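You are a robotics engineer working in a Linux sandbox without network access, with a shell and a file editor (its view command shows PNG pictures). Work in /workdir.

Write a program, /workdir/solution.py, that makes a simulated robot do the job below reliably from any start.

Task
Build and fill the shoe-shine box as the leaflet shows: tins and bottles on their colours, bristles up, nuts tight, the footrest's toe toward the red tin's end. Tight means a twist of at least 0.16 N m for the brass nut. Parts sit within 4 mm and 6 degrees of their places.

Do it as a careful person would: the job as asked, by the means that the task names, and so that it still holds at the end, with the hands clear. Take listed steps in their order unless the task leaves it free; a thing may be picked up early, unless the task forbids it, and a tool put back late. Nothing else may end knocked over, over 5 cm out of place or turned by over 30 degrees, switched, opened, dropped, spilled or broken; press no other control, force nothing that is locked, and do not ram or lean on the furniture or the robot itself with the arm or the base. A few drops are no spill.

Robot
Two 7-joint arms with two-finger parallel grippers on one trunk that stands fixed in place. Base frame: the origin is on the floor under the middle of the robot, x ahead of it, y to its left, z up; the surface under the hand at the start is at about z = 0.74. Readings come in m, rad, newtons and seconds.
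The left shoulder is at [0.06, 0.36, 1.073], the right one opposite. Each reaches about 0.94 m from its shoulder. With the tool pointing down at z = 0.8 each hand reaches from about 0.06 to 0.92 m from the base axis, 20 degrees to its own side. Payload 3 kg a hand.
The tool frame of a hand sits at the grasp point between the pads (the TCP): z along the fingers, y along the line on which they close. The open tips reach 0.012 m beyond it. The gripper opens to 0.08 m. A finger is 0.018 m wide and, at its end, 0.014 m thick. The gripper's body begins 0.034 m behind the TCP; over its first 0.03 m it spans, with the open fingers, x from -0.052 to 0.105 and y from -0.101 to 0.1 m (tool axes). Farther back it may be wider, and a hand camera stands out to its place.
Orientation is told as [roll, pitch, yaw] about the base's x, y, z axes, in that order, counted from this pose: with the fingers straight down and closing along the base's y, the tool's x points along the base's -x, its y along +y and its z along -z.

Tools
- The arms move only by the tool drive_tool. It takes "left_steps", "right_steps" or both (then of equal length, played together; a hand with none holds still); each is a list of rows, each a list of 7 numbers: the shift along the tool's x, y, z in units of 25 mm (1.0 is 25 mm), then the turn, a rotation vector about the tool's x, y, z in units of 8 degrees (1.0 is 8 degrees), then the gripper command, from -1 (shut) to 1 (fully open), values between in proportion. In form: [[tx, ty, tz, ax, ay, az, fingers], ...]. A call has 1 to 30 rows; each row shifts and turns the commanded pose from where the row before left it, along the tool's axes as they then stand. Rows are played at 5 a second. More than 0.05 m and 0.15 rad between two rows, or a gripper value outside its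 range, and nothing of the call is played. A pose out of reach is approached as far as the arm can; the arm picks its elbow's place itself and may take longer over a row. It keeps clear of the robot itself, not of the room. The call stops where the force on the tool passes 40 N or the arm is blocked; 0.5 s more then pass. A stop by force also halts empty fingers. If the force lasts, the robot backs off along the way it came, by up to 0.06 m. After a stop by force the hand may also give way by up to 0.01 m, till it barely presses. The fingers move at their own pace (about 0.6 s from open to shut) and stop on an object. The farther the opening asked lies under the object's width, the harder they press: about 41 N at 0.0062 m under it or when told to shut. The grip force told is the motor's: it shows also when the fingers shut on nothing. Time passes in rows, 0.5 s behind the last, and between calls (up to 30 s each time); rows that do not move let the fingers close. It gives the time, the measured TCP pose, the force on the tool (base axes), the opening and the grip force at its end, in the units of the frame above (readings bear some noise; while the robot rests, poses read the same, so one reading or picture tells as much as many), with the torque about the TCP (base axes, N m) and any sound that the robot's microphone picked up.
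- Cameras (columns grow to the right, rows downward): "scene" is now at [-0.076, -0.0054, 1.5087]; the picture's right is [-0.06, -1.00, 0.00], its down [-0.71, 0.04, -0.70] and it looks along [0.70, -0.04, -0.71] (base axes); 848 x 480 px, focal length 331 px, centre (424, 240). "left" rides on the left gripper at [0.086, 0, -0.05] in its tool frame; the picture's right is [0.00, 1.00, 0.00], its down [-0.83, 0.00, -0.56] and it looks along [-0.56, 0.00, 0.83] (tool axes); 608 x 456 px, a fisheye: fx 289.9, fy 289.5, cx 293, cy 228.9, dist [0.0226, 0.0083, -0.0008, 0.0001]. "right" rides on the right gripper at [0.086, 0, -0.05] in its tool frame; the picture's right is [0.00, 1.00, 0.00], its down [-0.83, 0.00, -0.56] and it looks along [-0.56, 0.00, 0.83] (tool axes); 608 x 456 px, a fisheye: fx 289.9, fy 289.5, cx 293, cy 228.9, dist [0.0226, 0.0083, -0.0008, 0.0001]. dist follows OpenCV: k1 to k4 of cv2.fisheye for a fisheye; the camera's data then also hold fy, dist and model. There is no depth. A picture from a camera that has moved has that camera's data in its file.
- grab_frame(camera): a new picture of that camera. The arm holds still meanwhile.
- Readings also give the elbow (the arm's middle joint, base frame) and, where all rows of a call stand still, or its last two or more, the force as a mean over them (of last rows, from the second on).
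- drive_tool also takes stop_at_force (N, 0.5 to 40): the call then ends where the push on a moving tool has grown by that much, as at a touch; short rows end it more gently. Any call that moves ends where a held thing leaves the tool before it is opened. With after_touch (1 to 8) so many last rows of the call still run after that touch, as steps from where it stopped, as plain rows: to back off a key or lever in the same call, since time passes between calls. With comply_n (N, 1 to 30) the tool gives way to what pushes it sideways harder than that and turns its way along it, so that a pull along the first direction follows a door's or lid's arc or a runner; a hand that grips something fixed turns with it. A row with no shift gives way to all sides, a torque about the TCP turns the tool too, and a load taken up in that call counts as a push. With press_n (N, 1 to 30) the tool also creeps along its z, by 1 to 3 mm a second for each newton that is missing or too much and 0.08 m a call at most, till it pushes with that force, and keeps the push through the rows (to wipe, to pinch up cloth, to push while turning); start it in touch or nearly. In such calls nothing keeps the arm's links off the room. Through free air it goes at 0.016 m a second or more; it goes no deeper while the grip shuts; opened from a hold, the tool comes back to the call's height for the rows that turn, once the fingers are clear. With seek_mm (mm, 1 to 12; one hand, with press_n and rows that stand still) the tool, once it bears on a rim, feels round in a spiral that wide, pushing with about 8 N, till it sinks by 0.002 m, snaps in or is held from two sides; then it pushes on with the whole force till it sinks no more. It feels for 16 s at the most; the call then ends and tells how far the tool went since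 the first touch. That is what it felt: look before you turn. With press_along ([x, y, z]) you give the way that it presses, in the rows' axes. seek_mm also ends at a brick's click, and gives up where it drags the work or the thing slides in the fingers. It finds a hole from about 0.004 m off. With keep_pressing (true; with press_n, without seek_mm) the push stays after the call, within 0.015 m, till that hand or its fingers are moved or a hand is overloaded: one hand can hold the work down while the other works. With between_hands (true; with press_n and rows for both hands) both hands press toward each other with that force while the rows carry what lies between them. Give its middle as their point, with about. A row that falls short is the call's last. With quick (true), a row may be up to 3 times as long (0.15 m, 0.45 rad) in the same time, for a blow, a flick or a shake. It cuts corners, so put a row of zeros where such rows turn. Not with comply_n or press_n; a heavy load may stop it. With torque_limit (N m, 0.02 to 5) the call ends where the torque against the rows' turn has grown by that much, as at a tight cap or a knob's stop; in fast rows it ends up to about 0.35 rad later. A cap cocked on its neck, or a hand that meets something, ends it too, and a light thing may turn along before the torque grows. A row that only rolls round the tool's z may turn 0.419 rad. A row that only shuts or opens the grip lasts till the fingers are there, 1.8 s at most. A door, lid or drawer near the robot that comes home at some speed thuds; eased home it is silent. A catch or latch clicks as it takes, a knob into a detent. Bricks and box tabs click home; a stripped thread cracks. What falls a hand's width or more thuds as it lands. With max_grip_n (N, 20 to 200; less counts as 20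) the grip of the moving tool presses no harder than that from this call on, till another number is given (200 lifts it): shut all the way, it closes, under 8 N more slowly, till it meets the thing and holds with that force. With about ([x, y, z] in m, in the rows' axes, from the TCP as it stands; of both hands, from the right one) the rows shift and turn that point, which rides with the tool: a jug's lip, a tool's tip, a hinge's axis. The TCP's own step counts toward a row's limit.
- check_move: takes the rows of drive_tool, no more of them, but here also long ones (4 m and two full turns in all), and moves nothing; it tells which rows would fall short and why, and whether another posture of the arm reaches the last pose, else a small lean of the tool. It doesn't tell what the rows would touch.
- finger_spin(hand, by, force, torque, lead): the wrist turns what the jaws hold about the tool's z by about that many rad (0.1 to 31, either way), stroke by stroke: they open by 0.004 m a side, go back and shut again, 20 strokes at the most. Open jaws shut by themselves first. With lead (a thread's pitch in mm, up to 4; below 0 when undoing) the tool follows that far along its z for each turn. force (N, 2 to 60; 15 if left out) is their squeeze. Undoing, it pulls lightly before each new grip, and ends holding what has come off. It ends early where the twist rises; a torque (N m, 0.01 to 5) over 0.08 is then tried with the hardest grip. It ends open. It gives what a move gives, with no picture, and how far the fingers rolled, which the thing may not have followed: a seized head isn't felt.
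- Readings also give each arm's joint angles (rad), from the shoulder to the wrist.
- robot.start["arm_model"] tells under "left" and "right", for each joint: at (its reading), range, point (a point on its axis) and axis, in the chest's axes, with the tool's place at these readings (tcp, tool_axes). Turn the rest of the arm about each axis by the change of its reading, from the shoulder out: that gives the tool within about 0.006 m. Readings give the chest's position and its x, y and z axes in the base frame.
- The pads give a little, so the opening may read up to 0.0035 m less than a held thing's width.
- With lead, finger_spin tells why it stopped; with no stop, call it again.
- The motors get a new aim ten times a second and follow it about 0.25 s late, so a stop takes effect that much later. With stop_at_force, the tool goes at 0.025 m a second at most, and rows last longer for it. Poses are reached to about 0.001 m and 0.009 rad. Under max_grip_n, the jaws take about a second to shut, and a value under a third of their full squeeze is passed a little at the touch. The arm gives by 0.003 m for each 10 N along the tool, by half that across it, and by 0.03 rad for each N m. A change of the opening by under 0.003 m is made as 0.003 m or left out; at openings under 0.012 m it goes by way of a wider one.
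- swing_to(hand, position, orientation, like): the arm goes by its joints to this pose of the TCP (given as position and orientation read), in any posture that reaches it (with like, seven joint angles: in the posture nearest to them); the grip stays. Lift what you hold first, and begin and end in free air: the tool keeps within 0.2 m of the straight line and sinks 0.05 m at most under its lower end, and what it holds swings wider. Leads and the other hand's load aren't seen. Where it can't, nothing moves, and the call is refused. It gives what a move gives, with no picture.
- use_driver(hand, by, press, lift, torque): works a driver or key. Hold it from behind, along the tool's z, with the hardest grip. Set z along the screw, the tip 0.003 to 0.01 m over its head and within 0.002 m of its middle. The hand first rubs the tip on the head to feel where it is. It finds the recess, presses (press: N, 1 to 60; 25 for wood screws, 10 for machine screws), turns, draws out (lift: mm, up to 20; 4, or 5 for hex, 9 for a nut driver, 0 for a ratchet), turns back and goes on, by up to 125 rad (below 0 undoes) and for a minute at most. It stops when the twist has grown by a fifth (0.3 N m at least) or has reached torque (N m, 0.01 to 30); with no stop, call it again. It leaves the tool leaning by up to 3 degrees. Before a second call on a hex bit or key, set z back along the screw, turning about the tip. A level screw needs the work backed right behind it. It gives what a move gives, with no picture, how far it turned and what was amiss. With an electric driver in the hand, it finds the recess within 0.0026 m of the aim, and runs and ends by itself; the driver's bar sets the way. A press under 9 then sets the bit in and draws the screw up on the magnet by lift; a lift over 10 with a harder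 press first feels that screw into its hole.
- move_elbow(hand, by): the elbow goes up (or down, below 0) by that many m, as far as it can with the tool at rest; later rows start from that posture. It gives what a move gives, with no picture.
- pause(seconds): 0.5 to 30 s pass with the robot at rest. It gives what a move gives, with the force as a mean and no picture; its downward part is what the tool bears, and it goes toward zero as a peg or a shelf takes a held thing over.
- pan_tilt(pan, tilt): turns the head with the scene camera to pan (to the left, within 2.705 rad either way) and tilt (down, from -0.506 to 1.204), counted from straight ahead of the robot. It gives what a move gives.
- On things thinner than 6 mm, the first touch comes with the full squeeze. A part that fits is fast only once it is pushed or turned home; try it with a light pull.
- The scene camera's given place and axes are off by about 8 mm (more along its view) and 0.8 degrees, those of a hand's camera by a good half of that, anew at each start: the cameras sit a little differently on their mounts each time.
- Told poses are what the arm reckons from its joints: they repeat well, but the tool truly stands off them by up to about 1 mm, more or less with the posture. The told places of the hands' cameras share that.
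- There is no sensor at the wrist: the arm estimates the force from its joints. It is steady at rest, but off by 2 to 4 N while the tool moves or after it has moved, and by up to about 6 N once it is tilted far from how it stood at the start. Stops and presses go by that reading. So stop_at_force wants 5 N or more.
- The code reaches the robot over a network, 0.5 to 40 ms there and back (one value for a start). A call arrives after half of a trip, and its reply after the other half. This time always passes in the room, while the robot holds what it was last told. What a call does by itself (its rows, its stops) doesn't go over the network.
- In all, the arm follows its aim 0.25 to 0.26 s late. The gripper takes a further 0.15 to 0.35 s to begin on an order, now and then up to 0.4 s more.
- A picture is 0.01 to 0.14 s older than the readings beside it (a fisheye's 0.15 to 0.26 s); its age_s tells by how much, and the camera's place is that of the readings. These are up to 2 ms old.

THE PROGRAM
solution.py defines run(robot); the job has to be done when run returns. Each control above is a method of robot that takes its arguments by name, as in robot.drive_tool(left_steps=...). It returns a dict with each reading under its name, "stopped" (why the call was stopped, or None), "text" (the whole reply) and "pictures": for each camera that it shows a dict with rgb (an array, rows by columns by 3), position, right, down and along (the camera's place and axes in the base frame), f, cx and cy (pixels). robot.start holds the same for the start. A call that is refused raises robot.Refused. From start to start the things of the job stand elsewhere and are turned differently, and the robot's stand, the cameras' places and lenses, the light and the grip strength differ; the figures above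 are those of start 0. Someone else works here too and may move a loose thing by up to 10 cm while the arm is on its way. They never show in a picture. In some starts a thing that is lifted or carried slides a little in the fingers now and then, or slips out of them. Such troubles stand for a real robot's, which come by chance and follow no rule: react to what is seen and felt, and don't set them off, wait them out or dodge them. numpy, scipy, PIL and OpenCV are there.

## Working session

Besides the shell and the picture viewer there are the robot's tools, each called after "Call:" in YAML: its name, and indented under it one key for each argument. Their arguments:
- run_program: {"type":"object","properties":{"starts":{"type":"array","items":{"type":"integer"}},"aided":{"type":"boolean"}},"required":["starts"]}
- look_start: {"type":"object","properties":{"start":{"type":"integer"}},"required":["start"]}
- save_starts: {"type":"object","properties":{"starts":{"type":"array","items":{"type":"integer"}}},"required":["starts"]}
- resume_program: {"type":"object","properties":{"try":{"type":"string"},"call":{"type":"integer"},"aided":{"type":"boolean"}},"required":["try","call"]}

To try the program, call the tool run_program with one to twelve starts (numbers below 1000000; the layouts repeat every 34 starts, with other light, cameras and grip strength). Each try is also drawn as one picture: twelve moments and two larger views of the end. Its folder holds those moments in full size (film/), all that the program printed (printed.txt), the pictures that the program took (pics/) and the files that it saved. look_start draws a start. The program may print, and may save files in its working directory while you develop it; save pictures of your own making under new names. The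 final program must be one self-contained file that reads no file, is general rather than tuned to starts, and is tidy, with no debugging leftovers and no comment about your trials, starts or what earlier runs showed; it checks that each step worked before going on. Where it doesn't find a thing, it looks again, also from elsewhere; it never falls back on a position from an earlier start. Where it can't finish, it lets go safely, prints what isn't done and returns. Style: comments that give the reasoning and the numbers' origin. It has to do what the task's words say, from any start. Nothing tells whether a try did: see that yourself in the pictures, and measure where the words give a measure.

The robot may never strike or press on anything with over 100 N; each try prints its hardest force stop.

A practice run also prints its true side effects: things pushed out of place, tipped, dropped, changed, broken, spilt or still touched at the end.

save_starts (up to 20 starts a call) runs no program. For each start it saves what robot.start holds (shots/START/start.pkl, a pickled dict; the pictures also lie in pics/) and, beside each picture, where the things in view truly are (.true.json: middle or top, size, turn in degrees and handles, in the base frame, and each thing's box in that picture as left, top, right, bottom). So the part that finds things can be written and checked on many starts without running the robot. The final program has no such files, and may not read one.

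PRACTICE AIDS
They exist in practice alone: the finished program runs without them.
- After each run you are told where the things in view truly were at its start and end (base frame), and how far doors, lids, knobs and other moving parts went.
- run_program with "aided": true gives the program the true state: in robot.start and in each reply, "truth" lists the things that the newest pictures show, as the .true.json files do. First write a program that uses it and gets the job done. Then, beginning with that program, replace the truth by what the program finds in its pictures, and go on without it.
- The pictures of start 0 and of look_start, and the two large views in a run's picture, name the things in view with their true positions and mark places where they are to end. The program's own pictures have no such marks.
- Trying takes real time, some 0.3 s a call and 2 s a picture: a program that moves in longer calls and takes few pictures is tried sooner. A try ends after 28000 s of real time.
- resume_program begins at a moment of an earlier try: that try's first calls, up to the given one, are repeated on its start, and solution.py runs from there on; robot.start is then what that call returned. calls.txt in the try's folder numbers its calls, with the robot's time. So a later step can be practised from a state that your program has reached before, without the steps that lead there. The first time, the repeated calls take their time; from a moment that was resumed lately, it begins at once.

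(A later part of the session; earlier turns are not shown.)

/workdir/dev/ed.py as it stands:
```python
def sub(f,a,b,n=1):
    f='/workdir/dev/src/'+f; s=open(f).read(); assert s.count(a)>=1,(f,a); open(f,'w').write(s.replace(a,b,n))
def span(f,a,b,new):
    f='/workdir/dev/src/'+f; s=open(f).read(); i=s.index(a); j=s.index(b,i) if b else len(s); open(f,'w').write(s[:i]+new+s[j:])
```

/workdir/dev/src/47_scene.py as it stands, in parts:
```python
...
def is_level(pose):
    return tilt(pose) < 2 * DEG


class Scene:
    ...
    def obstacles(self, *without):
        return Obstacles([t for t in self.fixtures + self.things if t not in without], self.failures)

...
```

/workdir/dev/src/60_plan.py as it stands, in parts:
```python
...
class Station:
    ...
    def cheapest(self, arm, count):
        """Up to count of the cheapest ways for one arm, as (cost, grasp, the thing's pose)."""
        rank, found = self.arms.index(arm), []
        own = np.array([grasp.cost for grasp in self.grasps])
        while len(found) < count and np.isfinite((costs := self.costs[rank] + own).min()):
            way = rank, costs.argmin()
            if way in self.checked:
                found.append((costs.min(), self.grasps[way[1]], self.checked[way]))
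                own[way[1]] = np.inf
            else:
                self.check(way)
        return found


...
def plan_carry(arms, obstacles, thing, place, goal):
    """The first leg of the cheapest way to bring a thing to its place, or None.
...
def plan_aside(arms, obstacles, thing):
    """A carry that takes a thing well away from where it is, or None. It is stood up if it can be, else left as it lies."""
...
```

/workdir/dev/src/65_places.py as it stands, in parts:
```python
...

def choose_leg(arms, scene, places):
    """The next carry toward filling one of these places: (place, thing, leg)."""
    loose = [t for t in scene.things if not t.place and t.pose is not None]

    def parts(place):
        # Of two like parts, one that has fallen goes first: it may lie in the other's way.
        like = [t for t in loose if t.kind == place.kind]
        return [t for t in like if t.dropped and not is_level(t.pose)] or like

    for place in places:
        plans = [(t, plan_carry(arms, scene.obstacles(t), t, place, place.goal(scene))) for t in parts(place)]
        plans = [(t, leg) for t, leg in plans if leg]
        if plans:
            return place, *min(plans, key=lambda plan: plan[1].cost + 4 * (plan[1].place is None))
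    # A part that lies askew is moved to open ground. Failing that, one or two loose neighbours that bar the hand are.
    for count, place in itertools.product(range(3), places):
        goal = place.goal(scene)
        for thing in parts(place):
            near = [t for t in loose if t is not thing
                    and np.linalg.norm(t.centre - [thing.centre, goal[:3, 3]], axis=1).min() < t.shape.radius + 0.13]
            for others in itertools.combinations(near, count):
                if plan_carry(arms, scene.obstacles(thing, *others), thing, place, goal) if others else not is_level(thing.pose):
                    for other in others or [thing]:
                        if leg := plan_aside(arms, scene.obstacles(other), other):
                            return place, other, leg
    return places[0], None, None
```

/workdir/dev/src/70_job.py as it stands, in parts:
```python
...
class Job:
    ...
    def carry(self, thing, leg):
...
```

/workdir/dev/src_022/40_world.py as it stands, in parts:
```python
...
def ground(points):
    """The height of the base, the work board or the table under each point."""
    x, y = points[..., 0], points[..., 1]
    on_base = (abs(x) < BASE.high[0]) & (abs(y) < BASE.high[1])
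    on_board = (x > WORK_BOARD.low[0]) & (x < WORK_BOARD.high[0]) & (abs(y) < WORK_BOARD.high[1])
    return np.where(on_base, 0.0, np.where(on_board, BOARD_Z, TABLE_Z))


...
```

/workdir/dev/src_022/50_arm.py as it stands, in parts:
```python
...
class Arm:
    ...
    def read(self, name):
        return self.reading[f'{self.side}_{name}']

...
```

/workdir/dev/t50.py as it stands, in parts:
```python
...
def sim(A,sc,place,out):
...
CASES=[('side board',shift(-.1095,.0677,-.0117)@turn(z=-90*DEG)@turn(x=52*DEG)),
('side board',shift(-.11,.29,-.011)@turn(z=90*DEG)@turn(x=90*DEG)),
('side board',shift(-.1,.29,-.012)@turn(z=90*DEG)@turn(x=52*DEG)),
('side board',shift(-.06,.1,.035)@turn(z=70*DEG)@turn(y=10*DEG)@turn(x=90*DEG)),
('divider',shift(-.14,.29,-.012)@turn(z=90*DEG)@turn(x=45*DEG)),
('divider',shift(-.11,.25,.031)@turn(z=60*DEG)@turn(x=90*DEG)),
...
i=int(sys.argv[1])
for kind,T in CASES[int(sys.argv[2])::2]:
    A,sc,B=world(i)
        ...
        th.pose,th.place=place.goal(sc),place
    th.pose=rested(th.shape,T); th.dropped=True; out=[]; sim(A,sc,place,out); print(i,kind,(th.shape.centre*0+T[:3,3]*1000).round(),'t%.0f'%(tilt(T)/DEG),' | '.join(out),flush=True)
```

```bash
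cd /workdir/dev && python3 - <<'EOF'
import sys; sys.path.insert(0,'/workdir/dev')
from ed import *
sub('60_plan.py',"own = np.array([grasp.cost for grasp in self.grasps])","own = np.array([grasp.cost for grasp in self.grasps], float)")
span('65_places.py',"def choose_leg",None,'''def choose_leg(arms, scene, places):
    """The next carry toward filling one of these places: (place, thing, leg)."""
    loose = [t for t in scene.things if not t.place and t.pose is not None]

    def parts(place):
        # Of two like parts, one that has fallen onto the box goes first: it lies in the other's way.
        like = [t for t in loose if t.kind == place.kind]
        return [t for t in like if (ground(carry(t.pose, t.shape.corners)) == 0).any()] or like

    def to_open_ground(thing, *without):
        return None if is_level(thing.pose) else plan_aside(arms, scene.obstacles(thing, *without), thing)

    for place in places:
        plans = [(t, plan_carry(arms, scene.obstacles(t), t, place, place.goal(scene))) for t in parts(place)]
        plans = [(t, leg) for t, leg in plans if leg]
        if plans:
            return place, *min(plans, key=lambda plan: plan[1].cost + 4 * (plan[1].place is None))
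    # A part that lies askew is moved to open ground. Failing that, one or two loose neighbours that bar the hand are.
    wanted = [(place, thing) for place in places for thing in parts(place)]
    for place, thing in wanted:
        if leg := to_open_ground(thing):
            return place, thing, leg
    for count, (place, thing) in itertools.product((1, 2), wanted):
        goal = place.goal(scene)
        near = [t for t in sorted(loose, key=lambda t: np.linalg.norm(t.centre - thing.centre)) if t is not thing
                and np.linalg.norm(t.centre - [thing.centre, goal[:3, 3]], axis=1).min() < t.shape.radius + 0.13]
        for others in itertools.combinations(near, count):
            if plan_carry(arms, scene.obstacles(thing, *others), thing, place, goal) or to_open_ground(thing, *others):
                for other in others:
                    if leg := plan_aside(arms, scene.obstacles(other), other):
                        return place, other, leg
    return places[0], None, None
''')
s=open('t50.py').read()
s=s.replace("for kind,T in CASES[int(sys.argv[2])::2]:","for kind,T in [CASES[int(k)] for k in sys.argv[2:]]:")
s=s.replace("th.dropped=True; out=[]; sim(A,sc,place,out);","th.dropped=True; out=[]; [sim(A,sc,p,out) for p in sc.places if p.kind==kind];")
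open('t50.py','w').write(s)
EOF
export OMP_NUM_THREADS=1 OPENBLAS_NUM_THREADS=1; (timeout 570 python3 t50.py 5 2 4 1 > o0.txt 2>&1 &) ; timeout 570 python3 t50.py 5 7 9 11 10 8 > o1.txt 2>&1; sleep 45; cat o0.txt o1.txt | sed 's/  */ /g' | cut -c1-520
```

```text
5 side board [-100. 290. -12.] t52 5s side board l c6.7 g[60, 0, 44] z[0.2, 0.0, -1.0] place | 12s side board l c3.7 g[60, 0, 21] z[0.0, -0.8, -0.6] via[-67. 334. -4.] t52 ROUGH | 3s side board l c3.8 g[15, 10, 21] z[0.0, -1.0, 0.0] via[-105. 21. 144.] t67 | THEN r c0.0 g[-36, 0, 28] z[0.2, 0.0, -1.0] place
5 divider [-140. 290. -12.] t45 31s side board l c0.7 g[0, 0, 44] z[0.0, 0.0, -1.0] via[-115. -55. -14.] t0 | 15s divider r c2.9 g[-15, 2, 20] z[0.0, -0.7, -0.7] via[ -68. -209. -4.] t45 ROUGH | 3s divider r c4.6 g[30, 10, 16] z[0.0, -1.0, 0.0] via[-114. -15. 146.] t66 | THEN l c0.0 g[36, 0, 33] z[0.0, 0.0, -1.0] place
5 side board [-110. 290. -11.] t90 3s side board l c6.6 g[60, 0, 44] z[0.2, 0.0, -1.0] place | 3s side board l c4.6 g[60, 10, 21] z[0.0, -1.0, 0.0] via[-122. 12. 149.] t66 | THEN r c0.0 g[-36, 0, 28] z[0.0, 0.0, -1.0] place
5 end board [-100. 300. -6.] t90 1s end board l c0.5 g[30, 0, 96] z[-0.2, 0.0, -1.0] place | NONE!!! 11s
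5 end board [-100. 330. -8.] t90 1s end board l c0.5 g[30, 0, 96] z[-0.2, 0.0, -1.0] place | NONE!!! 12s
5 bridge [-120. 0. -8.] t40 NONE!!! 11s
5 end board [ 0. 230. -12.] t55 7s end board l c7.4 g[0, 10, 130] z[0.0, -0.8, -0.6] via[-85. 290. -14.] t0 STUD | 0s end board l c0.5 g[30, 0, 96] z[-0.2, 0.0, -1.0] place | 0s end board l c0.2 g[30, 0, 96] z[0.0, 0.0, -1.0] place
5 end board [-20. 300. -6.] t90 1s end board l c0.5 g[30, 0, 96] z[-0.2, 0.0, -1.0] place | 6s end board r c10.2 g[0, 10, 130] z[0.0, -0.8, -0.6] via[-100. 305. -14.] t0 STUD | 0s end board l c0.2 g[30, 0, 96] z[0.0, 0.0, -1.0] place
```

```bash
cd /workdir/dev; ls; cat build.sh; wc -l src/*; cat x3.py; ls /workdir /workdir/runs 2>/dev/null | head -60
```

```text
b0.pkl
b1.pkl
build.sh
cal.pkl
cal0.py
cal_old.pkl
cols.pkl
d0.npy
e1.py
e2.py
e3.py
e4.py
e5.py
e6.py
ed.py
explib.py
h0.pkl
h1.pkl
holds.py
lay.py
lg.sh
lib.py
m1.py
m2.py
o0.txt
o1.txt
p0.pkl
p1.pkl
q7.pkl
s_007_start12.pkl
s_007_start6.pkl
s_009_start0.pkl
s_009_start10.pkl
s_009_start17.pkl
s_009_start18.pkl
s_009_start23.pkl
s_009_start24.pkl
s_009_start25.pkl
s_009_start7.pkl
s_010_start16.pkl
s_010_start2.pkl
s_010_start22.pkl
s_010_start30.pkl
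s_010_start33.pkl
s_010_start9.pkl
src
src_013
src_014
src_018
src_021
src_022
t1.py
t10.py
t11.py
t12.py
t13.py
t14.py
t15.py
t16.py
t17.py
t18.py
t19.py
t2.py
t20.py
t21.py
t22.py
t23.py
t24.py
t25.py
t26.py
t27.py
t28.py
t29.py
t3.py
t30.py
t31.py
t32.py
t33.py
t34.py
t35.py
t36.py
t37.py
t38.py
t39.py
t4.py
t40.py
t41.py
t42.py
t43.py
t44.py
t45.py
t46.py
t47.py
t48.py
t49.py
t5.py
t50.py
t51.py
t6.py
t7.py
t8.py
t9.py
up.py
ups.py
vis0.py
x1.py
x2.py
x3.py
x4.py
x5.py
x6.py
x7.py
#!/bin/bash
# build.sh [extra files appended]
cd /workdir/dev
python3 - "$@" <<'PY'
import sys,glob
parts=[open(f).read().strip('\n') for f in sorted(glob.glob('src/[0-8]*.py'))+sys.argv[1:]]
open('/workdir/solution.py','w').write('\n\n\n'.join(parts)+'\n')
PY
python3 -m py_compile /workdir/solution.py; wc -l /workdir/solution.py
     9 src/00_head.py
   223 src/10_geom.py
   109 src/20_shapes.py
   203 src/30_vision.py
    66 src/35_base.py
   108 src/40_world.py
   165 src/45_find.py
   270 src/47_scene.py
   235 src/50_arm.py
   452 src/60_plan.py
    96 src/65_places.py
   497 src/70_job.py
  2433 total
import pickle,time,traceback
np.set_printoptions(suppress=True,precision=1,linewidth=200)
NAMES={'small black polish tin':'black tin','small brown polish tin':'brown tin','small red polish tin':'red tin','white lotion bottle':'white bottle','blue lotion bottle':'blue bottle','round dauber':'dauber','buffing brush':'brush','bridge board':'bridge','cast footrest':'footrest','brass nut':'nut','pale divider':'divider','side board':'side board','end board':'end board'}
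MAXT,MAXTROUBLE=4000,25
class Enough(BaseException): pass
D=dict(trouble=0,depth=0,t=0,n=0,calls=0,truth=None,job=None,tag='')
def log(*a):
    with open('log.txt','a') as f: print('%4d %6.1f'%(D['calls'],D['t']),' '*D['depth'],*a,file=f)
def ps(T): return '-' if T is None else '%s t%.1f y%.1f'%(T[:3,3]*1000,tilt(T)/DEG,heading(T[:2,0])/DEG)
def brief(a):
    if isinstance(a,Thing): return a.kind
    if isinstance(a,Place): return 'P:'+a.kind
    if isinstance(a,Arm): return a.side
    if isinstance(a,Leg): return '%s c%.1f g%s l%.0f %s'%(a.arm.side,a.cost,a.grasp.pose[:3,3]*1000,np.arctan2(-a.grasp.pose[0,2],-a.grasp.pose[2,2])/DEG,'place' if a.place else 'via '+ps(a.goal))
    if isinstance(a,np.ndarray): return ps(a) if a.shape==(4,4) else str(a*1000)
    if isinstance(a,list): return '[%s]'%','.join(brief(b) for b in a) if a and not isinstance(a[0],View) else ''
    if isinstance(a,float): return '%.4f'%a
    return '' if isinstance(a,Grasp) else str(a)
def wrap(cls,name,ret=False):
    f=getattr(cls,name)
    def g(self,*a,**k):
        log(name,*[brief(b) for b in a]); D['trouble']+=name in('free','hunt'); D['depth']+=1; D['tag']=name
        try: r=f(self,*a,**k)
        except Trouble as e: log('TROUBLE',name,str(e)[:300]); raise
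        finally: D['depth']-=1
        if ret: log(' ->',brief(r))
        return r
    setattr(cls,name,g)
for n in 'review hunt carry set_down spin tighten free hand_over put_back'.split(): wrap(Job,n)
for n in 'lower'.split(): wrap(Job,n,True)
def terr(th):
    j=D['job']
    if not D['truth'] or th.pose is None or 'B' not in D: return ''
    c=[(carry(inverse(D['B']),t['centre']),t) for t in D['truth'] if NAMES.get(t['name'])==th.kind]
    if not c: return 'unseen'
    q,t=min(c,key=lambda e:np.linalg.norm(e[0]-th.centre)); return 'err%s T%s Y%s'%((th.centre-q)*1000,t.get('tilt'),t.get('yaw'))
class Spy:
    def __init__(s,r): s.r=r; s.start=r.start; s.Refused=r.Refused
    def __getattr__(s,name):
        def g(**k):
            r=getattr(s.r,name)(**k); D['calls']+=1; D['t']=r.get('time',D['t'])
            if D['t']>MAXT or D['trouble']>MAXTROUBLE: raise Enough()
            if name=='grab_frame' and r.get('truth'):
                D['truth']=r['truth']; c=[t for t in r['truth'] if t['name']=='bridge board']
                if c and 'B' not in D: D['B']=shift(c[0]['centre'][0]+.16,c[0]['centre'][1],.766)
            if name=='move_elbow': log('elbow',k['hand'])
            elif r.get('stopped') or r.get('heard') or name=='finger_spin' or 'seek_mm' in k or any('out of reach' in a for a in r):
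                h='left' if 'left_steps' in k or k.get('hand')=='left' else 'right'
                log('  *',name,{a:b for a,b in k.items() if not a.endswith('steps')},{a:b for a,b in r.items() if not a.startswith(('left_','right_','chest','truth','pictures','text','head','time'))},r.get(h+'_wrist_force'),r.get(h+'_finger_gap'))
            return r
        return g
_look=Arm.look
def look(a,*near):
    v=_look(a,*near); D['n']+=1; sc=D['job'].scene
    ok,jpg=cv2.imencode('.png',v.rgb.astype(np.uint8))
    pickle.dump(dict(view={k:w for k,w in v.__dict__.items() if k not in('smooth','slopes','in_front','rgb')}|dict(mount=v.mount.copy()),png=jpg,tool=a.pose,gap=a.gap,things=[(t.kind,t.pose,bool(t.place)) for t in sc.things],base=sc.base.pose,leaflet=sc.leaflet.pose,hold=a.hold if a.load else None,load=a.load and sc.things.index(a.load),truth=D['truth'],B=D.get('B'),box=a.box),open('v_%03d.pkl'%D['n'],'wb'))
    log('look',D['n'],a.side,'gap %.1f'%(a.gap*1000),'q7 %.0f'%(a.read('joint angles')[6]/DEG),'model %.0f bend %.0f'%(a.sign*a.posture(a.pose)[1]/DEG,a.posture(a.pose)[2]/DEG),'q56',np.round(np.array(a.read('joint angles'))[4:6]/DEG),'elb',(a.elbow-a.balls(a.pose)[-1])*1000//1,'miss %.1f %.1f'%(apart(a.pose,a.aim)[0]*1000,apart(a.pose,a.aim)[1]/DEG)); return v
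Arm.look=look
_refit=Scene.refit
def refit(s,th,views,wide=False):
    old=th.pose; r=_refit(s,th,views,wide)
    log('refit',th.kind,'P' if th.place else '','None' if r is None else '%.2f d%s a%.1f'%(r,(th.centre-carry(old,th.shape.centre))*1000,apart(old,th.pose)[1]/DEG),terr(th) if r else ''); return r
Scene.refit=refit
_track=Scene.base_in
def track(s,views):
    r=_track(s,views); log('base',*(['-'] if r is None else [r[:3,3]*1000,rotation_vector(r)/DEG*10])); return r
Scene.base_in=track
_search=Scene.search
def search(s,things,views,region):
    t0=time.time(); _search(s,things,views,region)
    for t in things: log('found',t.kind,ps(t.pose),'' if t.pose is None else '%.2f'%likeness(views,t.shape,t.pose,s.others(t))[0],terr(t))
    if things: log('search took %.0f'%(time.time()-t0),'leaflet',ps(s.leaflet.pose))
Scene.search=search
_hold=Scene.fit_held
def hold(s,th,tool,gap,views):
    P=th.pose; e=terr(th); r=_hold(s,th,tool,gap,views); d=inverse(tool)@th.pose@inverse(P)@tool
    log('hold',th.kind,'%d %.2f'%(len(views),r),d[:3,3]*1000,rotation_vector(d)/DEG,'before',e.split('T')[0],'after',terr(th)); return r
Scene.fit_held=hold
_side=side_view
def side_view(a,sc,m):
    t0=time.time(); w=_side(a,sc,m); log('side','%.1fs'%(time.time()-t0),ps(w)); return w
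wrap(Arm,'unwind')
_travel=Job.travel
def travel(j,a,g):
    r=_travel(j,a,g)
    if not r: log('NOTRAVEL',a.side,ps(g),ps(a.pose),np.round(np.array(a.read('joint angles'))/DEG))
    return r
Job.travel=travel
_cal=Job.calibrate_arm
def cal(j,a,g):
    r=_cal(j,a,g); log('calibrated',a.side,a.box[:3,3]*1000,a.mount[:3,3]*1000,a.gain*100); return r
Job.calibrate_arm=cal
_init=Job.__init__
def init(j,robot):
    D['job']=j; _init(j,Spy(robot))
Job.__init__=init
_run=run
def run(robot):
    try: _run(robot)
    except Enough: log('ENOUGH'); print('cut short')
    except Exception: log(traceback.format_exc()); raise
    sc=D['job'].scene; log('END',[(p.kind,p.tries) for p in sc.places if p.tries>1],[p.kind for p in sc.places if not p.is_done(sc)])
/workdir:
__pycache__
dev
pics
runs
shots
solution.py
start0

/workdir/runs:
003_start0
004_start0
005_start0
006_start0
007_start12
007_start6
008_start6
009_start0
009_start10
009_start16
009_start17
009_start18
009_start2
009_start22
009_start23
009_start24
009_start25
009_start7
009_start9
010_start16
010_start2
010_start22
010_start30
010_start33
010_start9
011_start0
012_start1
012_start11
013_start0
013_start1
013_start22
013_start6
014_start40
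014_start46
014_start49
014_start61
015_start61
016_start49
017_start49
018_start36
018_start41
018_start44
018_start50
018_start54
018_start62
018_start64
018_start95
019_start1
019_start44
```

```bash
cd /workdir/dev; ./build.sh x3.py; cat src/00_head.py src/10_geom.py src/20_shapes.py
```

```text
2559 /workdir/solution.py
import functools
import itertools

import cv2
import numpy as np
from scipy.ndimage import maximum_filter
from scipy.optimize import least_squares
from scipy.spatial import cKDTree
from scipy.spatial.transform import Rotation
# ---------------------------------------------------------------------------
# Poses are 4 x 4 matrices, lengths are metres unless they say mm.
# ---------------------------------------------------------------------------

MM = 0.001
DEG = np.pi / 180
UP = np.array([0.0, 0.0, 1.0])


def frame(position=(0, 0, 0), turn=(0, 0, 0)):
    """A pose from a position and a rotation vector."""
    T = np.eye(4)
    T[:3, :3] = cv2.Rodrigues(np.array(turn, float))[0]
    T[:3, 3] = position
    return T


def shift(x=0.0, y=0.0, z=0.0):
    return frame((x, y, z))


def turn(x=0.0, y=0.0, z=0.0):
    return frame(turn=(x, y, z))


def inverse(T):
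    out = np.eye(4)
    out[:3, :3] = T[:3, :3].T
    out[:3, 3] = -T[:3, 3] @ T[:3, :3]
    return out


def carry(T, points):
    return np.asarray(points) @ T[:3, :3].T + T[:3, 3]


def rotation_vector(T):
    return Rotation.from_matrix(T[:3, :3]).as_rotvec()


def nudged(T, move=(0, 0, 0), spin=(0, 0, 0), about=None):
    """T turned about a point (its own origin if none) and moved, both in the outer axes."""
    about = T[:3, 3] if about is None else np.asarray(about)
    return frame(about + move, spin) @ frame(-about) @ T


def between(A, B, share):
    """The pose that lies this share of the way from A to B."""
    return nudged(A, share * (B[:3, 3] - A[:3, 3]), share * rotation_vector(B @ inverse(A)))


def apart(A, B):
    """Distance and angle between two poses."""
    return np.linalg.norm(A[:3, 3] - B[:3, 3]), np.linalg.norm(rotation_vector(A @ inverse(B)))


def unit(v):
    return v / (np.linalg.norm(v, axis=-1, keepdims=True) + 1e-12)


def heading(v):
    return np.arctan2(v[1], v[0])


def tilt(T):
    """Angle between a thing's z axis and the vertical."""
    return np.arccos(np.clip(T[2, 2], -1, 1))


def wrapped(angle):
    return (angle + np.pi) % (2 * np.pi) - np.pi


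# ---------------------------------------------------------------------------
# Shapes: every thing is a few convex solids. The same shape serves to find
# the thing in pictures, to tell what it hides and to keep the hands off it.
# ---------------------------------------------------------------------------

EDGE_STEP = 3 * MM   # spacing of the points on edges, about 6 px in a close picture
SKIN_STEP = 5 * MM   # spacing of the points on faces, well under a finger's thickness


def spread(a, b, step):
    """Evenly spaced points between a and b, without the ends."""
    n = max(1, int(round(np.linalg.norm(b - a) / step)))
    return a + (b - a) * ((np.arange(n) + 0.5) / n)[:, None]


class Solid:
    """A convex body between two level outlines (mm, anticlockwise).

    rims tells whether the lower and the upper outline show as edges; they do not where the solid
    merges into another of the same colour. A solid that is not hiding only adds its edges: a
    painted disc, a hole's mouth or a low ring.
    """

    def __init__(self, low, high, z0, z1, colour=None, rims=(True, True), hiding=True):
        n = len(low)
        low = np.c_[low, np.full(n, z0)] * MM
        high = np.c_[high, np.full(n, z1)] * MM
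        after = np.roll(np.arange(n), -1)
        sides = unit(np.cross(low[after] - low, high - low + UP * 1e-9))
        self.normals = np.vstack([sides, -UP, UP])
        self.offsets = np.r_[np.sum(sides * low, 1), -z0 * MM, z1 * MM]
        self.corners = np.vstack([low, high])
        self.colour, self.hiding = colour, hiding

        lines = [(high[i], high[after[i]], i, n + 1, rims[1]) for i in range(n)]
        if z1 > z0:
            lines += [(low[i], low[after[i]], i, n, rims[0]) for i in range(n)]
            lines += [(low[i], high[i], (i - 1) % n, i, sides[i - 1] @ sides[i] < 0.75) for i in range(n)]
        # One row for each edge point: place, direction, the normals of its two faces, crease or not.
        self.edges = np.array([[*point, *unit(b - a), *self.normals[f if z1 > z0 else g], *self.normals[g], crease]
                               for a, b, f, g, crease in lines for point in spread(a, b, EDGE_STEP)])

        # One row for each skin point: place, normal.
        skin = []
        stride = max(1, int(SKIN_STEP / np.linalg.norm(low[after] - low, axis=1).max()))
        for i in range(0, n, stride):
            m = max(1, int(round(np.linalg.norm(low[after[i]] - low[i]) / SKIN_STEP)))
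            for share in (np.arange(m) + 0.5) / m:
                ends = [ring[i] + share * (ring[after[i]] - ring[i]) for ring in (low, high)]
                skin += [[*point, *sides[i]] for point in spread(*ends, SKIN_STEP)]
        for ring, normal in ((low, -UP), (high, UP)):
            (x0, y0, z), (x1, y1, _) = ring.min(0), ring.max(0)
            grid = np.array([[x, y, z] for x in spread(np.r_[x0], np.r_[x1], SKIN_STEP)[:, 0]
                             for y in spread(np.r_[y0], np.r_[y1], SKIN_STEP)[:, 0]])
            inside = (grid @ sides.T <= self.offsets[:n]).all(1)
            skin += [[*point, *normal] for point in grid[inside]]
        self.skin = np.array(skin)

    def depth(self, points):
        """How far the points lie inside (negative outside), by the nearest face."""
        return (self.offsets - points @ self.normals.T).min(-1)

    def hides(self, points, eye, grow):
        """Which of the points the solid, grown by so much, hides from the eye."""
        near = points @ self.normals.T - self.offsets - grow
        far = self.normals @ eye - self.offsets - grow
        with np.errstate(divide='ignore', invalid='ignore'):
            crossing = near / (near - far)
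        enter = np.where(near > 0, np.where(far > 0, np.inf, crossing), 0).max(1)
        leave = np.where((near <= 0) & (far > 0), crossing, 1).min(1)
        return enter < leave


def circle(radius, x=0.0, y=0.0):
    n = int(np.clip(4 * round(radius / 2), 16, 48))
    angles = np.arange(n) * 2 * np.pi / n
    # The polygon is given the circle's mean radius.
    return np.c_[np.cos(angles), np.sin(angles)] * radius * (1 + (np.pi / n) ** 2 / 3) + (x, y)


def oblong(x0, x1, y0, y1):
    (x0, x1), (y0, y1) = sorted((x0, x1)), sorted((y0, y1))
    return np.array([[x0, y0], [x1, y0], [x1, y1], [x0, y1]], float)


def block(x0, x1, y0, y1, z0, z1, colour=None, **more):
    outline = oblong(x0, x1, y0, y1)
    return Solid(outline, outline, z0, z1, colour, **more)


def rod(radius, z0, z1, colour=None, x=0.0, y=0.0, top=None, **more):
    outline = circle(radius, x, y)
    return Solid(outline, (outline - (x, y)) * (top or radius) / radius + (x, y), z0, z1, colour, **more)


def disc(radius, z, x=0.0, y=0.0, colour=None):
    return rod(radius, z, z, colour, x, y, hiding=False)


class Shape:
    def __init__(self, *solids):
        self.solids = solids
        self.bodies = [s for s in solids if s.hiding]
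        self.edges = np.vstack([s.edges for s in solids])
        self.corners = np.vstack([s.corners for s in solids])
        self.low, self.high = self.corners.min(0), self.corners.max(0)
        self.centre = (self.low + self.high) / 2
        self.radius = np.linalg.norm(self.corners - self.centre, axis=1).max()
        skin = np.vstack([s.skin for s in solids])
        colours = np.concatenate([[s.colour or ''] * len(s.skin) for s in solids])
        outside = self.depth(skin[:, :3] + 0.3 * MM * skin[:, 3:]) < 0
        self.skin, self.colours = skin[outside], colours[outside]
        self.points = np.vstack([self.skin[:, :3], self.corners])

    def depth(self, points):
        return np.max([s.depth(points) for s in self.bodies] + [np.full(points.shape[:-1], -1.0)], 0)

    def hides(self, points, eye, grow):
        hidden = np.zeros(len(points), bool)
        sight = points - eye
        for solid in self.bodies:
            # Only lines of sight that pass the solid's bounding ball need the full test.
            centre = solid.corners.mean(0)
            reach = np.linalg.norm(solid.corners - centre, axis=1).max() + 2 * abs(grow)
            share = np.clip(sight @ (centre - eye) / np.sum(sight * sight, 1), 0, 1)
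            close = ~hidden & (np.linalg.norm(eye + share[:, None] * sight - centre, axis=1) < reach)
            if close.any():
                hidden[close] = solid.hides(points[close], eye, grow)
        return hidden

    def outline(self, eye):
        """The edge points that the eye sees: places, directions, and which lie on a silhouette."""
        e = self.edges
        sight = unit(eye - e[:, :3])
        one, other = np.sum(e[:, 6:9] * sight, 1), np.sum(e[:, 9:12] * sight, 1)
        silhouette = (one > 0) != (other > 0)
        chosen = np.flatnonzero(silhouette | ((e[:, 12] > 0) & (one > 0) & (other > 0)))
        # Where a solid merges into the next, a line of sight just past its rim meets that one: no edge shows.
        aside = unit(np.cross(e[chosen, 3:6], sight[chosen]))
        aside *= np.sign(np.sum(aside * (e[chosen, 6:9] + e[chosen, 9:12]), 1))[:, None]
        chosen = chosen[(e[chosen, 12] > 0) | (self.depth(e[chosen, :3] + 0.3 * MM * aside - 1.5 * MM * sight[chosen]) < 0)]
        chosen = chosen[~self.hides(e[chosen, :3] + 0.6 * MM * sight[chosen], eye, -0.1 * MM)]
        return e[chosen, :3], e[chosen, 3:6], silhouette[chosen]

    def faces(self, eye):
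        """The skin points that the eye sees squarely enough, and their colours."""
        sight = unit(eye - self.skin[:, :3])
        chosen = np.flatnonzero((np.sum(self.skin[:, 3:] * sight, 1) > 0.3) & (self.colours != ''))
        chosen = chosen[~self.hides(self.skin[chosen, :3] + 0.6 * MM * sight[chosen], eye, -0.1 * MM)]
        return self.skin[chosen, :3], self.colours[chosen]
# ---------------------------------------------------------------------------
# The kit. All sizes are in mm and were measured in close pictures of the parts.
# A part's origin is the middle of the face that it stands on in the box.
# ---------------------------------------------------------------------------


def tin(colour):
    return Shape(rod(25, 0, 12, 'metal'), rod(25.75, 12, 21.5, colour), disc(20.5, 22.3))


def bottle(colour):
    return Shape(rod(13.8, 0, 52.5, colour), rod(13.8, 52.5, 60.5, colour, top=9.5, rims=(False, False)),
                 rod(10.8, 60.5, 76.7, 'black'))


def plank(length, thickness, height, colour, *more):
    return Shape(block(-length / 2, length / 2, -thickness / 2, thickness / 2, 0, height, colour), *more)


STUD_Y, STUD_TOP, END_HEIGHT, BRIDGE_HEIGHT, PEG_X, PEG_LENGTH = 128, 138, 110, 14, 30, 12
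SOLE = np.array([(77.4, 7.7), (72.4, 16), (62.6, 19.1), (30.9, 26), (22, 25.8), (-70, 18.6), (-74, 11.8)])
SOLE = np.vstack([SOLE, SOLE[::-1] * (1, -1)])

SHAPES = {
    'black tin': tin('black'), 'brown tin': tin('brown'), 'red tin': tin('red'),
    'blue bottle': bottle('blue'), 'white bottle': bottle('white'),
    'dauber': Shape(rod(10.8, 0, 8.5, 'felt'), rod(11, 8.5, 12.2, 'beech', rims=(True, False)),
                    rod(11, 12.2, 22.8, 'beech', top=7.2, rims=(False, False)),
                    rod(7.2, 22.8, 56.4, 'beech', top=7.8, rims=(False, True))),
    'brush': Shape(block(-41, 41, -13.6, 13.6, 0, 13.5, 'beech', rims=(True, False)),
                   Solid(oblong(-36.4, 36.4, -10.7, 10.7), oblong(-37.2, 37.2, -11.3, 11.3), 13.5, 32.4, 'black')),
    'nut': Shape(rod(8.4, 0, 5.5, 'brass'), rod(12.95, 5.5, 16, 'brass'), disc(2.8, 16)),
    'divider': plank(232.7, 5.7, 31, 'beech'),
    'side board': plank(229.3, 5.7, 42, 'walnut'),
    'end board': plank(132, 11.7, END_HEIGHT, 'walnut', rod(2.8, END_HEIGHT, STUD_TOP, 'steel')),
    'bridge': plank(286, 36, BRIDGE_HEIGHT, 'walnut', *[disc(radius, BRIDGE_HEIGHT, end * x) for end in (-1, 1)
                                                         for radius, x in ((3.4, STUD_Y), (4.1, PEG_X))]),
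    # The toe points along x. The pegs reach below the origin, into the bridge.
    'footrest': Shape(rod(3.6, -PEG_LENGTH, 0, 'steel', PEG_X), rod(3.6, -PEG_LENGTH, 0, 'steel', -PEG_X),
                      block(-37.2, 37.2, -7.5, 7.5, 0, 18.4, 'steel'), Solid(SOLE, SOLE, 18.4, 25.4, 'steel'),
                      block(-35.3, -30.8, -19.2, 19.2, 25.4, 33.4, 'steel')),
}

# The box's axes: origin in the middle of the base's top, y along the box, the tins' row at -x.
SEATS = {'black tin': (-37, 73), 'brown tin': (-37, 0), 'red tin': (-37, -73),
         'white bottle': (41, 88), 'blue bottle': (41, 42), 'dauber': (41, -1), 'brush': (37, -66.5)}
RING_HEIGHT, FRAME_HEIGHT, FORK_HEIGHT, POST_HEIGHT = 6.3, 7, 16, 42


def base_shape():
    solids = [block(-92.4, 92.4, -144.2, 144.2, -14, 0, 'walnut')]
    for name, paint, colour in (('black tin', 23, 'black'), ('brown tin', 23, 'brown'), ('red tin', 23, 'red'),
                                ('white bottle', 11, 'white'), ('blue bottle', 11, 'blue'), ('dauber', 8, 'felt')):
        x, y = SEATS[name]
        solids += [rod(paint + 7.4, 0, RING_HEIGHT, None, x, y, hiding=False), disc(paint + 5, RING_HEIGHT, x, y),
                   disc(paint, 0.6, x, y, colour)]
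    x, y = SEATS['brush']
    for end in (-1, 1):
        solids += [block(x - 18, x + 18, y + end * 42.7, y + end * 45.3, 0, FRAME_HEIGHT),
                   block(-7.4, 7.4, end * 117.6, end * 120.8, 0, FORK_HEIGHT)]
        for side in (-1, 1):
            solids += [block(x + side * 15.4, x + side * 18, y + end * 14.3, y + end * 42.7, 0, FRAME_HEIGHT),
                       block(side * 3.8, side * 7.4, end * 105.2, end * 117.6, 0, FORK_HEIGHT)]
            # A corner post, and the cheeks of its slots for a side board and an end board.
            solids += [block(side * x0, side * x1, end * y0, end * y1, 0, POST_HEIGHT) for x0, x1, y0, y1 in
                       ((67.1, 84.9, 117, 138.9), (67.1, 72.6, 109.1, 117), (79.4, 84.9, 109.1, 117),
                        (59.1, 67.1, 117, 121.4), (59.1, 67.1, 134.5, 138.9))]
    return Shape(*solids)


BASE = base_shape()

# Each material from shade over plain light to glare, as a camera gives it once its colours are
# scaled so that the work board reads BOARD_COLOUR. Shade is warm, as its light comes off the board.
BOARD_COLOUR = np.array([185, 150, 105])
COLOURS = {
    'black': [(30, 24, 18), (41, 31, 19), (56, 52, 47), (80, 73, 69), (112, 107, 100)],
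    'brown': [(55, 28, 13), (102, 66, 43), (129, 73, 38), (149, 96, 68), (180, 140, 118), (235, 212, 200)],
    'red': [(88, 26, 19), (118, 43, 33), (150, 35, 28), (150, 55, 44), (174, 68, 62), (196, 120, 107), (240, 190, 185)],
    'blue': [(43, 47, 55), (43, 53, 72), (50, 72, 112), (80, 103, 145), (119, 101, 77)],
    'white': [(94, 78, 55), (125, 108, 84), (164, 151, 131), (225, 220, 210)],
    'felt': [(75, 58, 36), (92, 84, 68), (130, 120, 102), (175, 165, 148)],
    'beech': [(70, 50, 28), (95, 66, 34), (130, 94, 54), (198, 154, 98), (205, 168, 120)],
    'walnut': [(50, 30, 17), (75, 43, 22), (110, 66, 42), (143, 92, 65), (160, 122, 102)],
    'brass': [(116, 75, 19), (150, 110, 35), (200, 160, 45), (184, 145, 69), (235, 220, 120)],
    'steel': [(87, 83, 79), (135, 124, 108), (147, 143, 137), (215, 212, 208)],
    'metal': [(78, 60, 37), (108, 84, 54), (90, 86, 80), (170, 165, 158)],
    'board': [(126, 99, 68), (160, 130, 92), (188, 151, 104), (204, 168, 121)],
    'table': [(114, 111, 105), (157, 155, 150), (175, 173, 168)],
}


def hand_blocks(opening):
    """The hand as blocks in the tool's axes (x0, x1, y0, y1, z0, z1), from the robot's description and pictures of it."""
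    g = opening / 2 / MM
    finger = [(-9, 9, g, g + 14, -8, 12), (-10, 10, g + 2, g + 20, -18, -5), (-10.5, 10.5, g + 6, g + 26, -34, -14)]
    return np.array(finger + [(x0, x1, -y1, -y0, z0, z1) for x0, x1, y0, y1, z0, z1 in finger] + [
        (-22, 22, -101, 101, -105, -34),     # body
        (-52, -22, -17, 17, -82, -42),       # plug
        (66, 107, -19, 19, -82, -43),        # camera
        (22, 82, -19, 19, -100, -66),        # its strut
        (-46, 95, -46, 46, -165, -105),      # last link with its nose
        (-50, 50, -50, 50, -260, -165)])     # wrist


@functools.cache
def hand_shape(millimetres, whole=False):
    """The hand at an opening: all of it, or the part that its own camera sees."""
    return Shape(*[block(*sides) for sides in hand_blocks(millimetres * MM)[:None if whole else 7]])
```

Call:
run_program:
  starts: [3,26,29,32]

```text
start 3: the program ran to its end; ended at 1546 s after 645 calls; force stops 0; side effects: none; picture: runs/023_start3/film.png
truly, at the start (base frame, m): side board middle [0.54, 0.31, 0.773], turned -90.0 degrees; end board middle [0.66, 0.265, 0.821], turned -90.0 degrees; side board middle [0.59, 0.31, 0.773], turned -90.0 degrees; end board middle [0.745, 0.365, 0.821], turned -90.0 degrees; pale divider middle [0.49, 0.31, 0.768], turned -90.0 degrees; small black polish tin middle [0.785, -0.194, 0.763], turned -115.0 degrees; small brown polish tin middle [0.509, -0.261, 0.763], turned -155.0 degrees; small red polish tin middle [0.565, -0.381, 0.763], turned -90.0 degrees; white lotion bottle middle [0.83, -0.437, 0.754], turned 85.0 degrees; blue lotion bottle middle [0.575, -0.251, 0.791], turned -73.0 degrees; round dauber middle [0.635, -0.17, 0.781], turned 145.0 degrees;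 buffing brush middle [0.74, -0.365, 0.768], turned -90.0 degrees; bridge board middle [0.495, 0.01, 0.769], turned -90.0 degrees; cast footrest middle [0.655, -0.332, 0.778], turned -90.0 degrees; brass nut middle [0.56, -0.325, 0.76], turned 169.0 degrees; brass nut middle [0.49, -0.39, 0.763], turned -90.0 degrees
truly, at the end (base frame, m): side board middle [0.73, 0.008, 0.788], turned -90.0 degrees; end board middle [0.655, -0.118, 0.836], turned 180.0 degrees; side board middle [0.578, 0.009, 0.788], turned -90.0 degrees; end board middle [0.655, 0.137, 0.836], turned -1.0 degrees; pale divider middle [0.655, 0.009, 0.783], turned -90.0 degrees; small black polish tin middle [0.618, 0.083, 0.778], turned -32.0 degrees; small brown polish tin middle [0.617, 0.009, 0.778], turned -112.0 degrees; small red polish tin middle [0.618, -0.063, 0.778], turned -57.0 degrees; white lotion bottle middle [0.696, 0.098, 0.806], turned 18.0 degrees; blue lotion bottle middle [0.695, 0.052, 0.806], turned -60.0 degrees; round dauber middle [0.696, 0.009, 0.796], turned 144.0 degrees; buffing brush middle [0.692, -0.057, 0.783], turned -90.0 degrees; bridge board middle [0.655, 0.01, 0.884], turned -90.0 degrees; cast footrest middle [0.655, 0.008, 0.902], turned -90.0 degrees; brass nut middle [0.655, -0.118, 0.899], turned 138.0 degrees; brass nut middle [0.655, 0.137, 0.899], turned -63.0 degrees
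The box is built and filled.

start 26: the program ran to its end; ended at 1585 s after 672 calls; force stops 0; side effects: none; picture: runs/023_start26/film.png
truly, at the start (base frame, m): side board middle [0.64, 0.26, 0.773], turned -90.0 degrees; end board middle [0.76, 0.215, 0.821], turned -90.0 degrees; side board middle [0.69, 0.26, 0.773], turned -90.0 degrees; end board middle [0.845, 0.315, 0.821], turned -90.0 degrees; pale divider middle [0.59, 0.26, 0.768], turned -90.0 degrees; small black polish tin middle [0.665, -0.255, 0.763], turned -90.0 degrees; small brown polish tin middle [0.632, -0.338, 0.763], turned -53.0 degrees; small red polish tin middle [0.836, -0.388, 0.763], turned 152.0 degrees; white lotion bottle middle [0.887, -0.264, 0.791], turned 36.0 degrees; blue lotion bottle middle [0.84, -0.305, 0.791], turned -90.0 degrees; round dauber middle [0.777, -0.238, 0.781], turned 81.0 degrees; buffing brush middle [0.838, -0.454, 0.768], turned -177.0 degrees; bridge board middle [0.595, -0.04, 0.769], turned -90.0 degrees; cast footrest middle [0.755, -0.381, 0.778], turned -90.0 degrees; brass nut middle [0.588, -0.428, 0.762], turned 43.0 degrees; brass nut middle [0.587, -0.27, 0.76], turned -152.0 degrees
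truly, at the end (base frame, m): side board middle [0.827, -0.043, 0.788], turned -89.0 degrees; end board middle [0.752, -0.171, 0.836], turned -179.0 degrees; side board middle [0.675, -0.045, 0.788], turned -89.0 degrees; end board middle [0.749, 0.085, 0.836], turned 0.0 degrees; pale divider middle [0.751, -0.044, 0.783], turned -89.0 degrees; small black polish tin middle [0.714, 0.03, 0.778], turned -75.0 degrees; small brown polish tin middle [0.715, -0.043, 0.778], turned -27.0 degrees; small red polish tin middle [0.716, -0.116, 0.778], turned 159.0 degrees; white lotion bottle middle [0.79, 0.045, 0.806], turned 75.0 degrees; blue lotion bottle middle [0.792, 0.0, 0.806], turned -118.0 degrees; round dauber middle [0.792, -0.044, 0.796], turned 92.0 degrees; buffing brush middle [0.788, -0.109, 0.783], turned -89.0 degrees; bridge board middle [0.751, -0.042, 0.884], turned -89.0 degrees; cast footrest middle [0.751, -0.043, 0.902], turned -89.0 degrees; brass nut middle [0.749, 0.085, 0.899], turned -61.0 degrees; brass nut middle [0.752, -0.171, 0.899], turned 162.0 degrees
The box is built and filled.

start 29: the program ran to its end; ended at 1723 s after 749 calls; force stops 0; side effects: none; picture: runs/023_start29/film.png
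truly, at the start (base frame, m): side board middle [0.54, 0.31, 0.773], turned -90.0 degrees; end board middle [0.66, 0.265, 0.821], turned -90.0 degrees; side board middle [0.59, 0.31, 0.773], turned -90.0 degrees; end board middle [0.745, 0.365, 0.821], turned -90.0 degrees; pale divider middle [0.49, 0.31, 0.768], turned -90.0 degrees; small black polish tin middle [0.565, -0.205, 0.763], turned -90.0 degrees; small brown polish tin middle [0.565, -0.293, 0.763], turned -90.0 degrees; small red polish tin middle [0.552, -0.382, 0.763], turned 82.0 degrees; white lotion bottle middle [0.74, -0.195, 0.791], turned -90.0 degrees; blue lotion bottle middle [0.493, -0.212, 0.791], turned 56.0 degrees; round dauber middle [0.78, -0.22, 0.781], turned -70.0 degrees; buffing brush middle [0.738, -0.385, 0.768], turned -17.0 degrees; bridge board middle [0.495, 0.01, 0.769], turned -90.0 degrees; cast footrest middle [0.622, -0.385, 0.769], turned -83.0 degrees; brass nut middle [0.49, -0.335, 0.763], turned -90.0 degrees; brass nut middle [0.652, -0.259, 0.76], turned -6.0 degrees
truly, at the end (base frame, m): side board middle [0.732, 0.012, 0.788], turned -90.0 degrees; end board middle [0.655, -0.118, 0.836], turned -180.0 degrees; side board middle [0.579, 0.01, 0.788], turned -90.0 degrees; end board middle [0.656, 0.138, 0.836], turned 0.0 degrees; pale divider middle [0.655, 0.01, 0.783], turned -90.0 degrees; small black polish tin middle [0.619, 0.084, 0.778], turned -49.0 degrees; small brown polish tin middle [0.619, 0.011, 0.778], turned -119.0 degrees; small red polish tin middle [0.619, -0.062, 0.778], turned 119.0 degrees; white lotion bottle middle [0.697, 0.099, 0.806], turned -93.0 degrees; blue lotion bottle middle [0.697, 0.052, 0.806], turned 80.0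 degrees; round dauber middle [0.696, 0.01, 0.796], turned 14.0 degrees; buffing brush middle [0.693, -0.055, 0.783], turned 90.0 degrees; bridge board middle [0.656, 0.009, 0.884], turned -90.0 degrees; cast footrest middle [0.657, 0.007, 0.902], turned -90.0 degrees; brass nut middle [0.656, 0.138, 0.899], turned -68.0 degrees; brass nut middle [0.655, -0.118, 0.899], turned -56.0 degrees
Trying again: the brown tin did not come up with the hand.
Trying again: the side board did not come up with the hand.
Trying again: the side board did not come up with the hand.
Trying again: the right arm was stopped: stopped in row 4 (right hand): the held thing left the tool; the commanded pose is now the measured one.
The box is built and filled.

start 32: the program ran to its end; ended at 1709 s after 715 calls; force stops 0; side effects: none; picture: runs/023_start32/film.png
truly, at the start (base frame, m): side board middle [0.64, 0.21, 0.773], turned -90.0 degrees; end board middle [0.76, 0.165, 0.821], turned -90.0 degrees; side board middle [0.69, 0.21, 0.773], turned -90.0 degrees; end board middle [0.845, 0.265, 0.821], turned -90.0 degrees; pale divider middle [0.59, 0.21, 0.768], turned -90.0 degrees; small black polish tin middle [0.624, -0.3, 0.763], turned 92.0 degrees; small brown polish tin middle [0.665, -0.393, 0.763], turned -90.0 degrees; small red polish tin middle [0.665, -0.481, 0.763], turned -90.0 degrees; white lotion bottle middle [0.884, -0.287, 0.791], turned 6.0 degrees; blue lotion bottle middle [0.84, -0.355, 0.791], turned -90.0 degrees; round dauber middle [0.727, -0.297, 0.781], turned 41.0 degrees; buffing brush middle [0.846, -0.409, 0.768], turned -7.0 degrees; bridge board middle [0.595, -0.09, 0.769], turned -90.0 degrees; cast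 footrest middle [0.755, -0.431, 0.778], turned -90.0 degrees; brass nut middle [0.589, -0.381, 0.76], turned -126.0 degrees; brass nut middle [0.601, -0.506, 0.76], turned 139.0 degrees
truly, at the end (base frame, m): side board middle [0.83, -0.094, 0.788], turned -90.0 degrees; end board middle [0.753, -0.221, 0.836], turned 0.0 degrees; side board middle [0.679, -0.093, 0.788], turned -90.0 degrees; end board middle [0.755, 0.035, 0.836], turned -1.0 degrees; pale divider middle [0.755, -0.093, 0.783], turned -90.0 degrees; small black polish tin middle [0.719, -0.019, 0.778], turned 104.0 degrees; small brown polish tin middle [0.719, -0.092, 0.778], turned -62.0 degrees; small red polish tin middle [0.718, -0.166, 0.778], turned -66.0 degrees; white lotion bottle middle [0.796, -0.005, 0.806], turned 46.0 degrees; blue lotion bottle middle [0.797, -0.051, 0.806], turned -106.0 degrees; round dauber middle [0.796, -0.094, 0.796], turned 35.0 degrees; buffing brush middle [0.791, -0.159, 0.783], turned 90.0 degrees; bridge board middle [0.755, -0.093, 0.884], turned -91.0 degrees; cast footrest middle [0.755, -0.095, 0.902], turned -91.0 degrees; brass nut middle [0.755, 0.035, 0.899], turned -139.0 degrees; brass nut middle [0.753, -0.221, 0.899], turned 162.0 degrees
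The box is built and filled.
```

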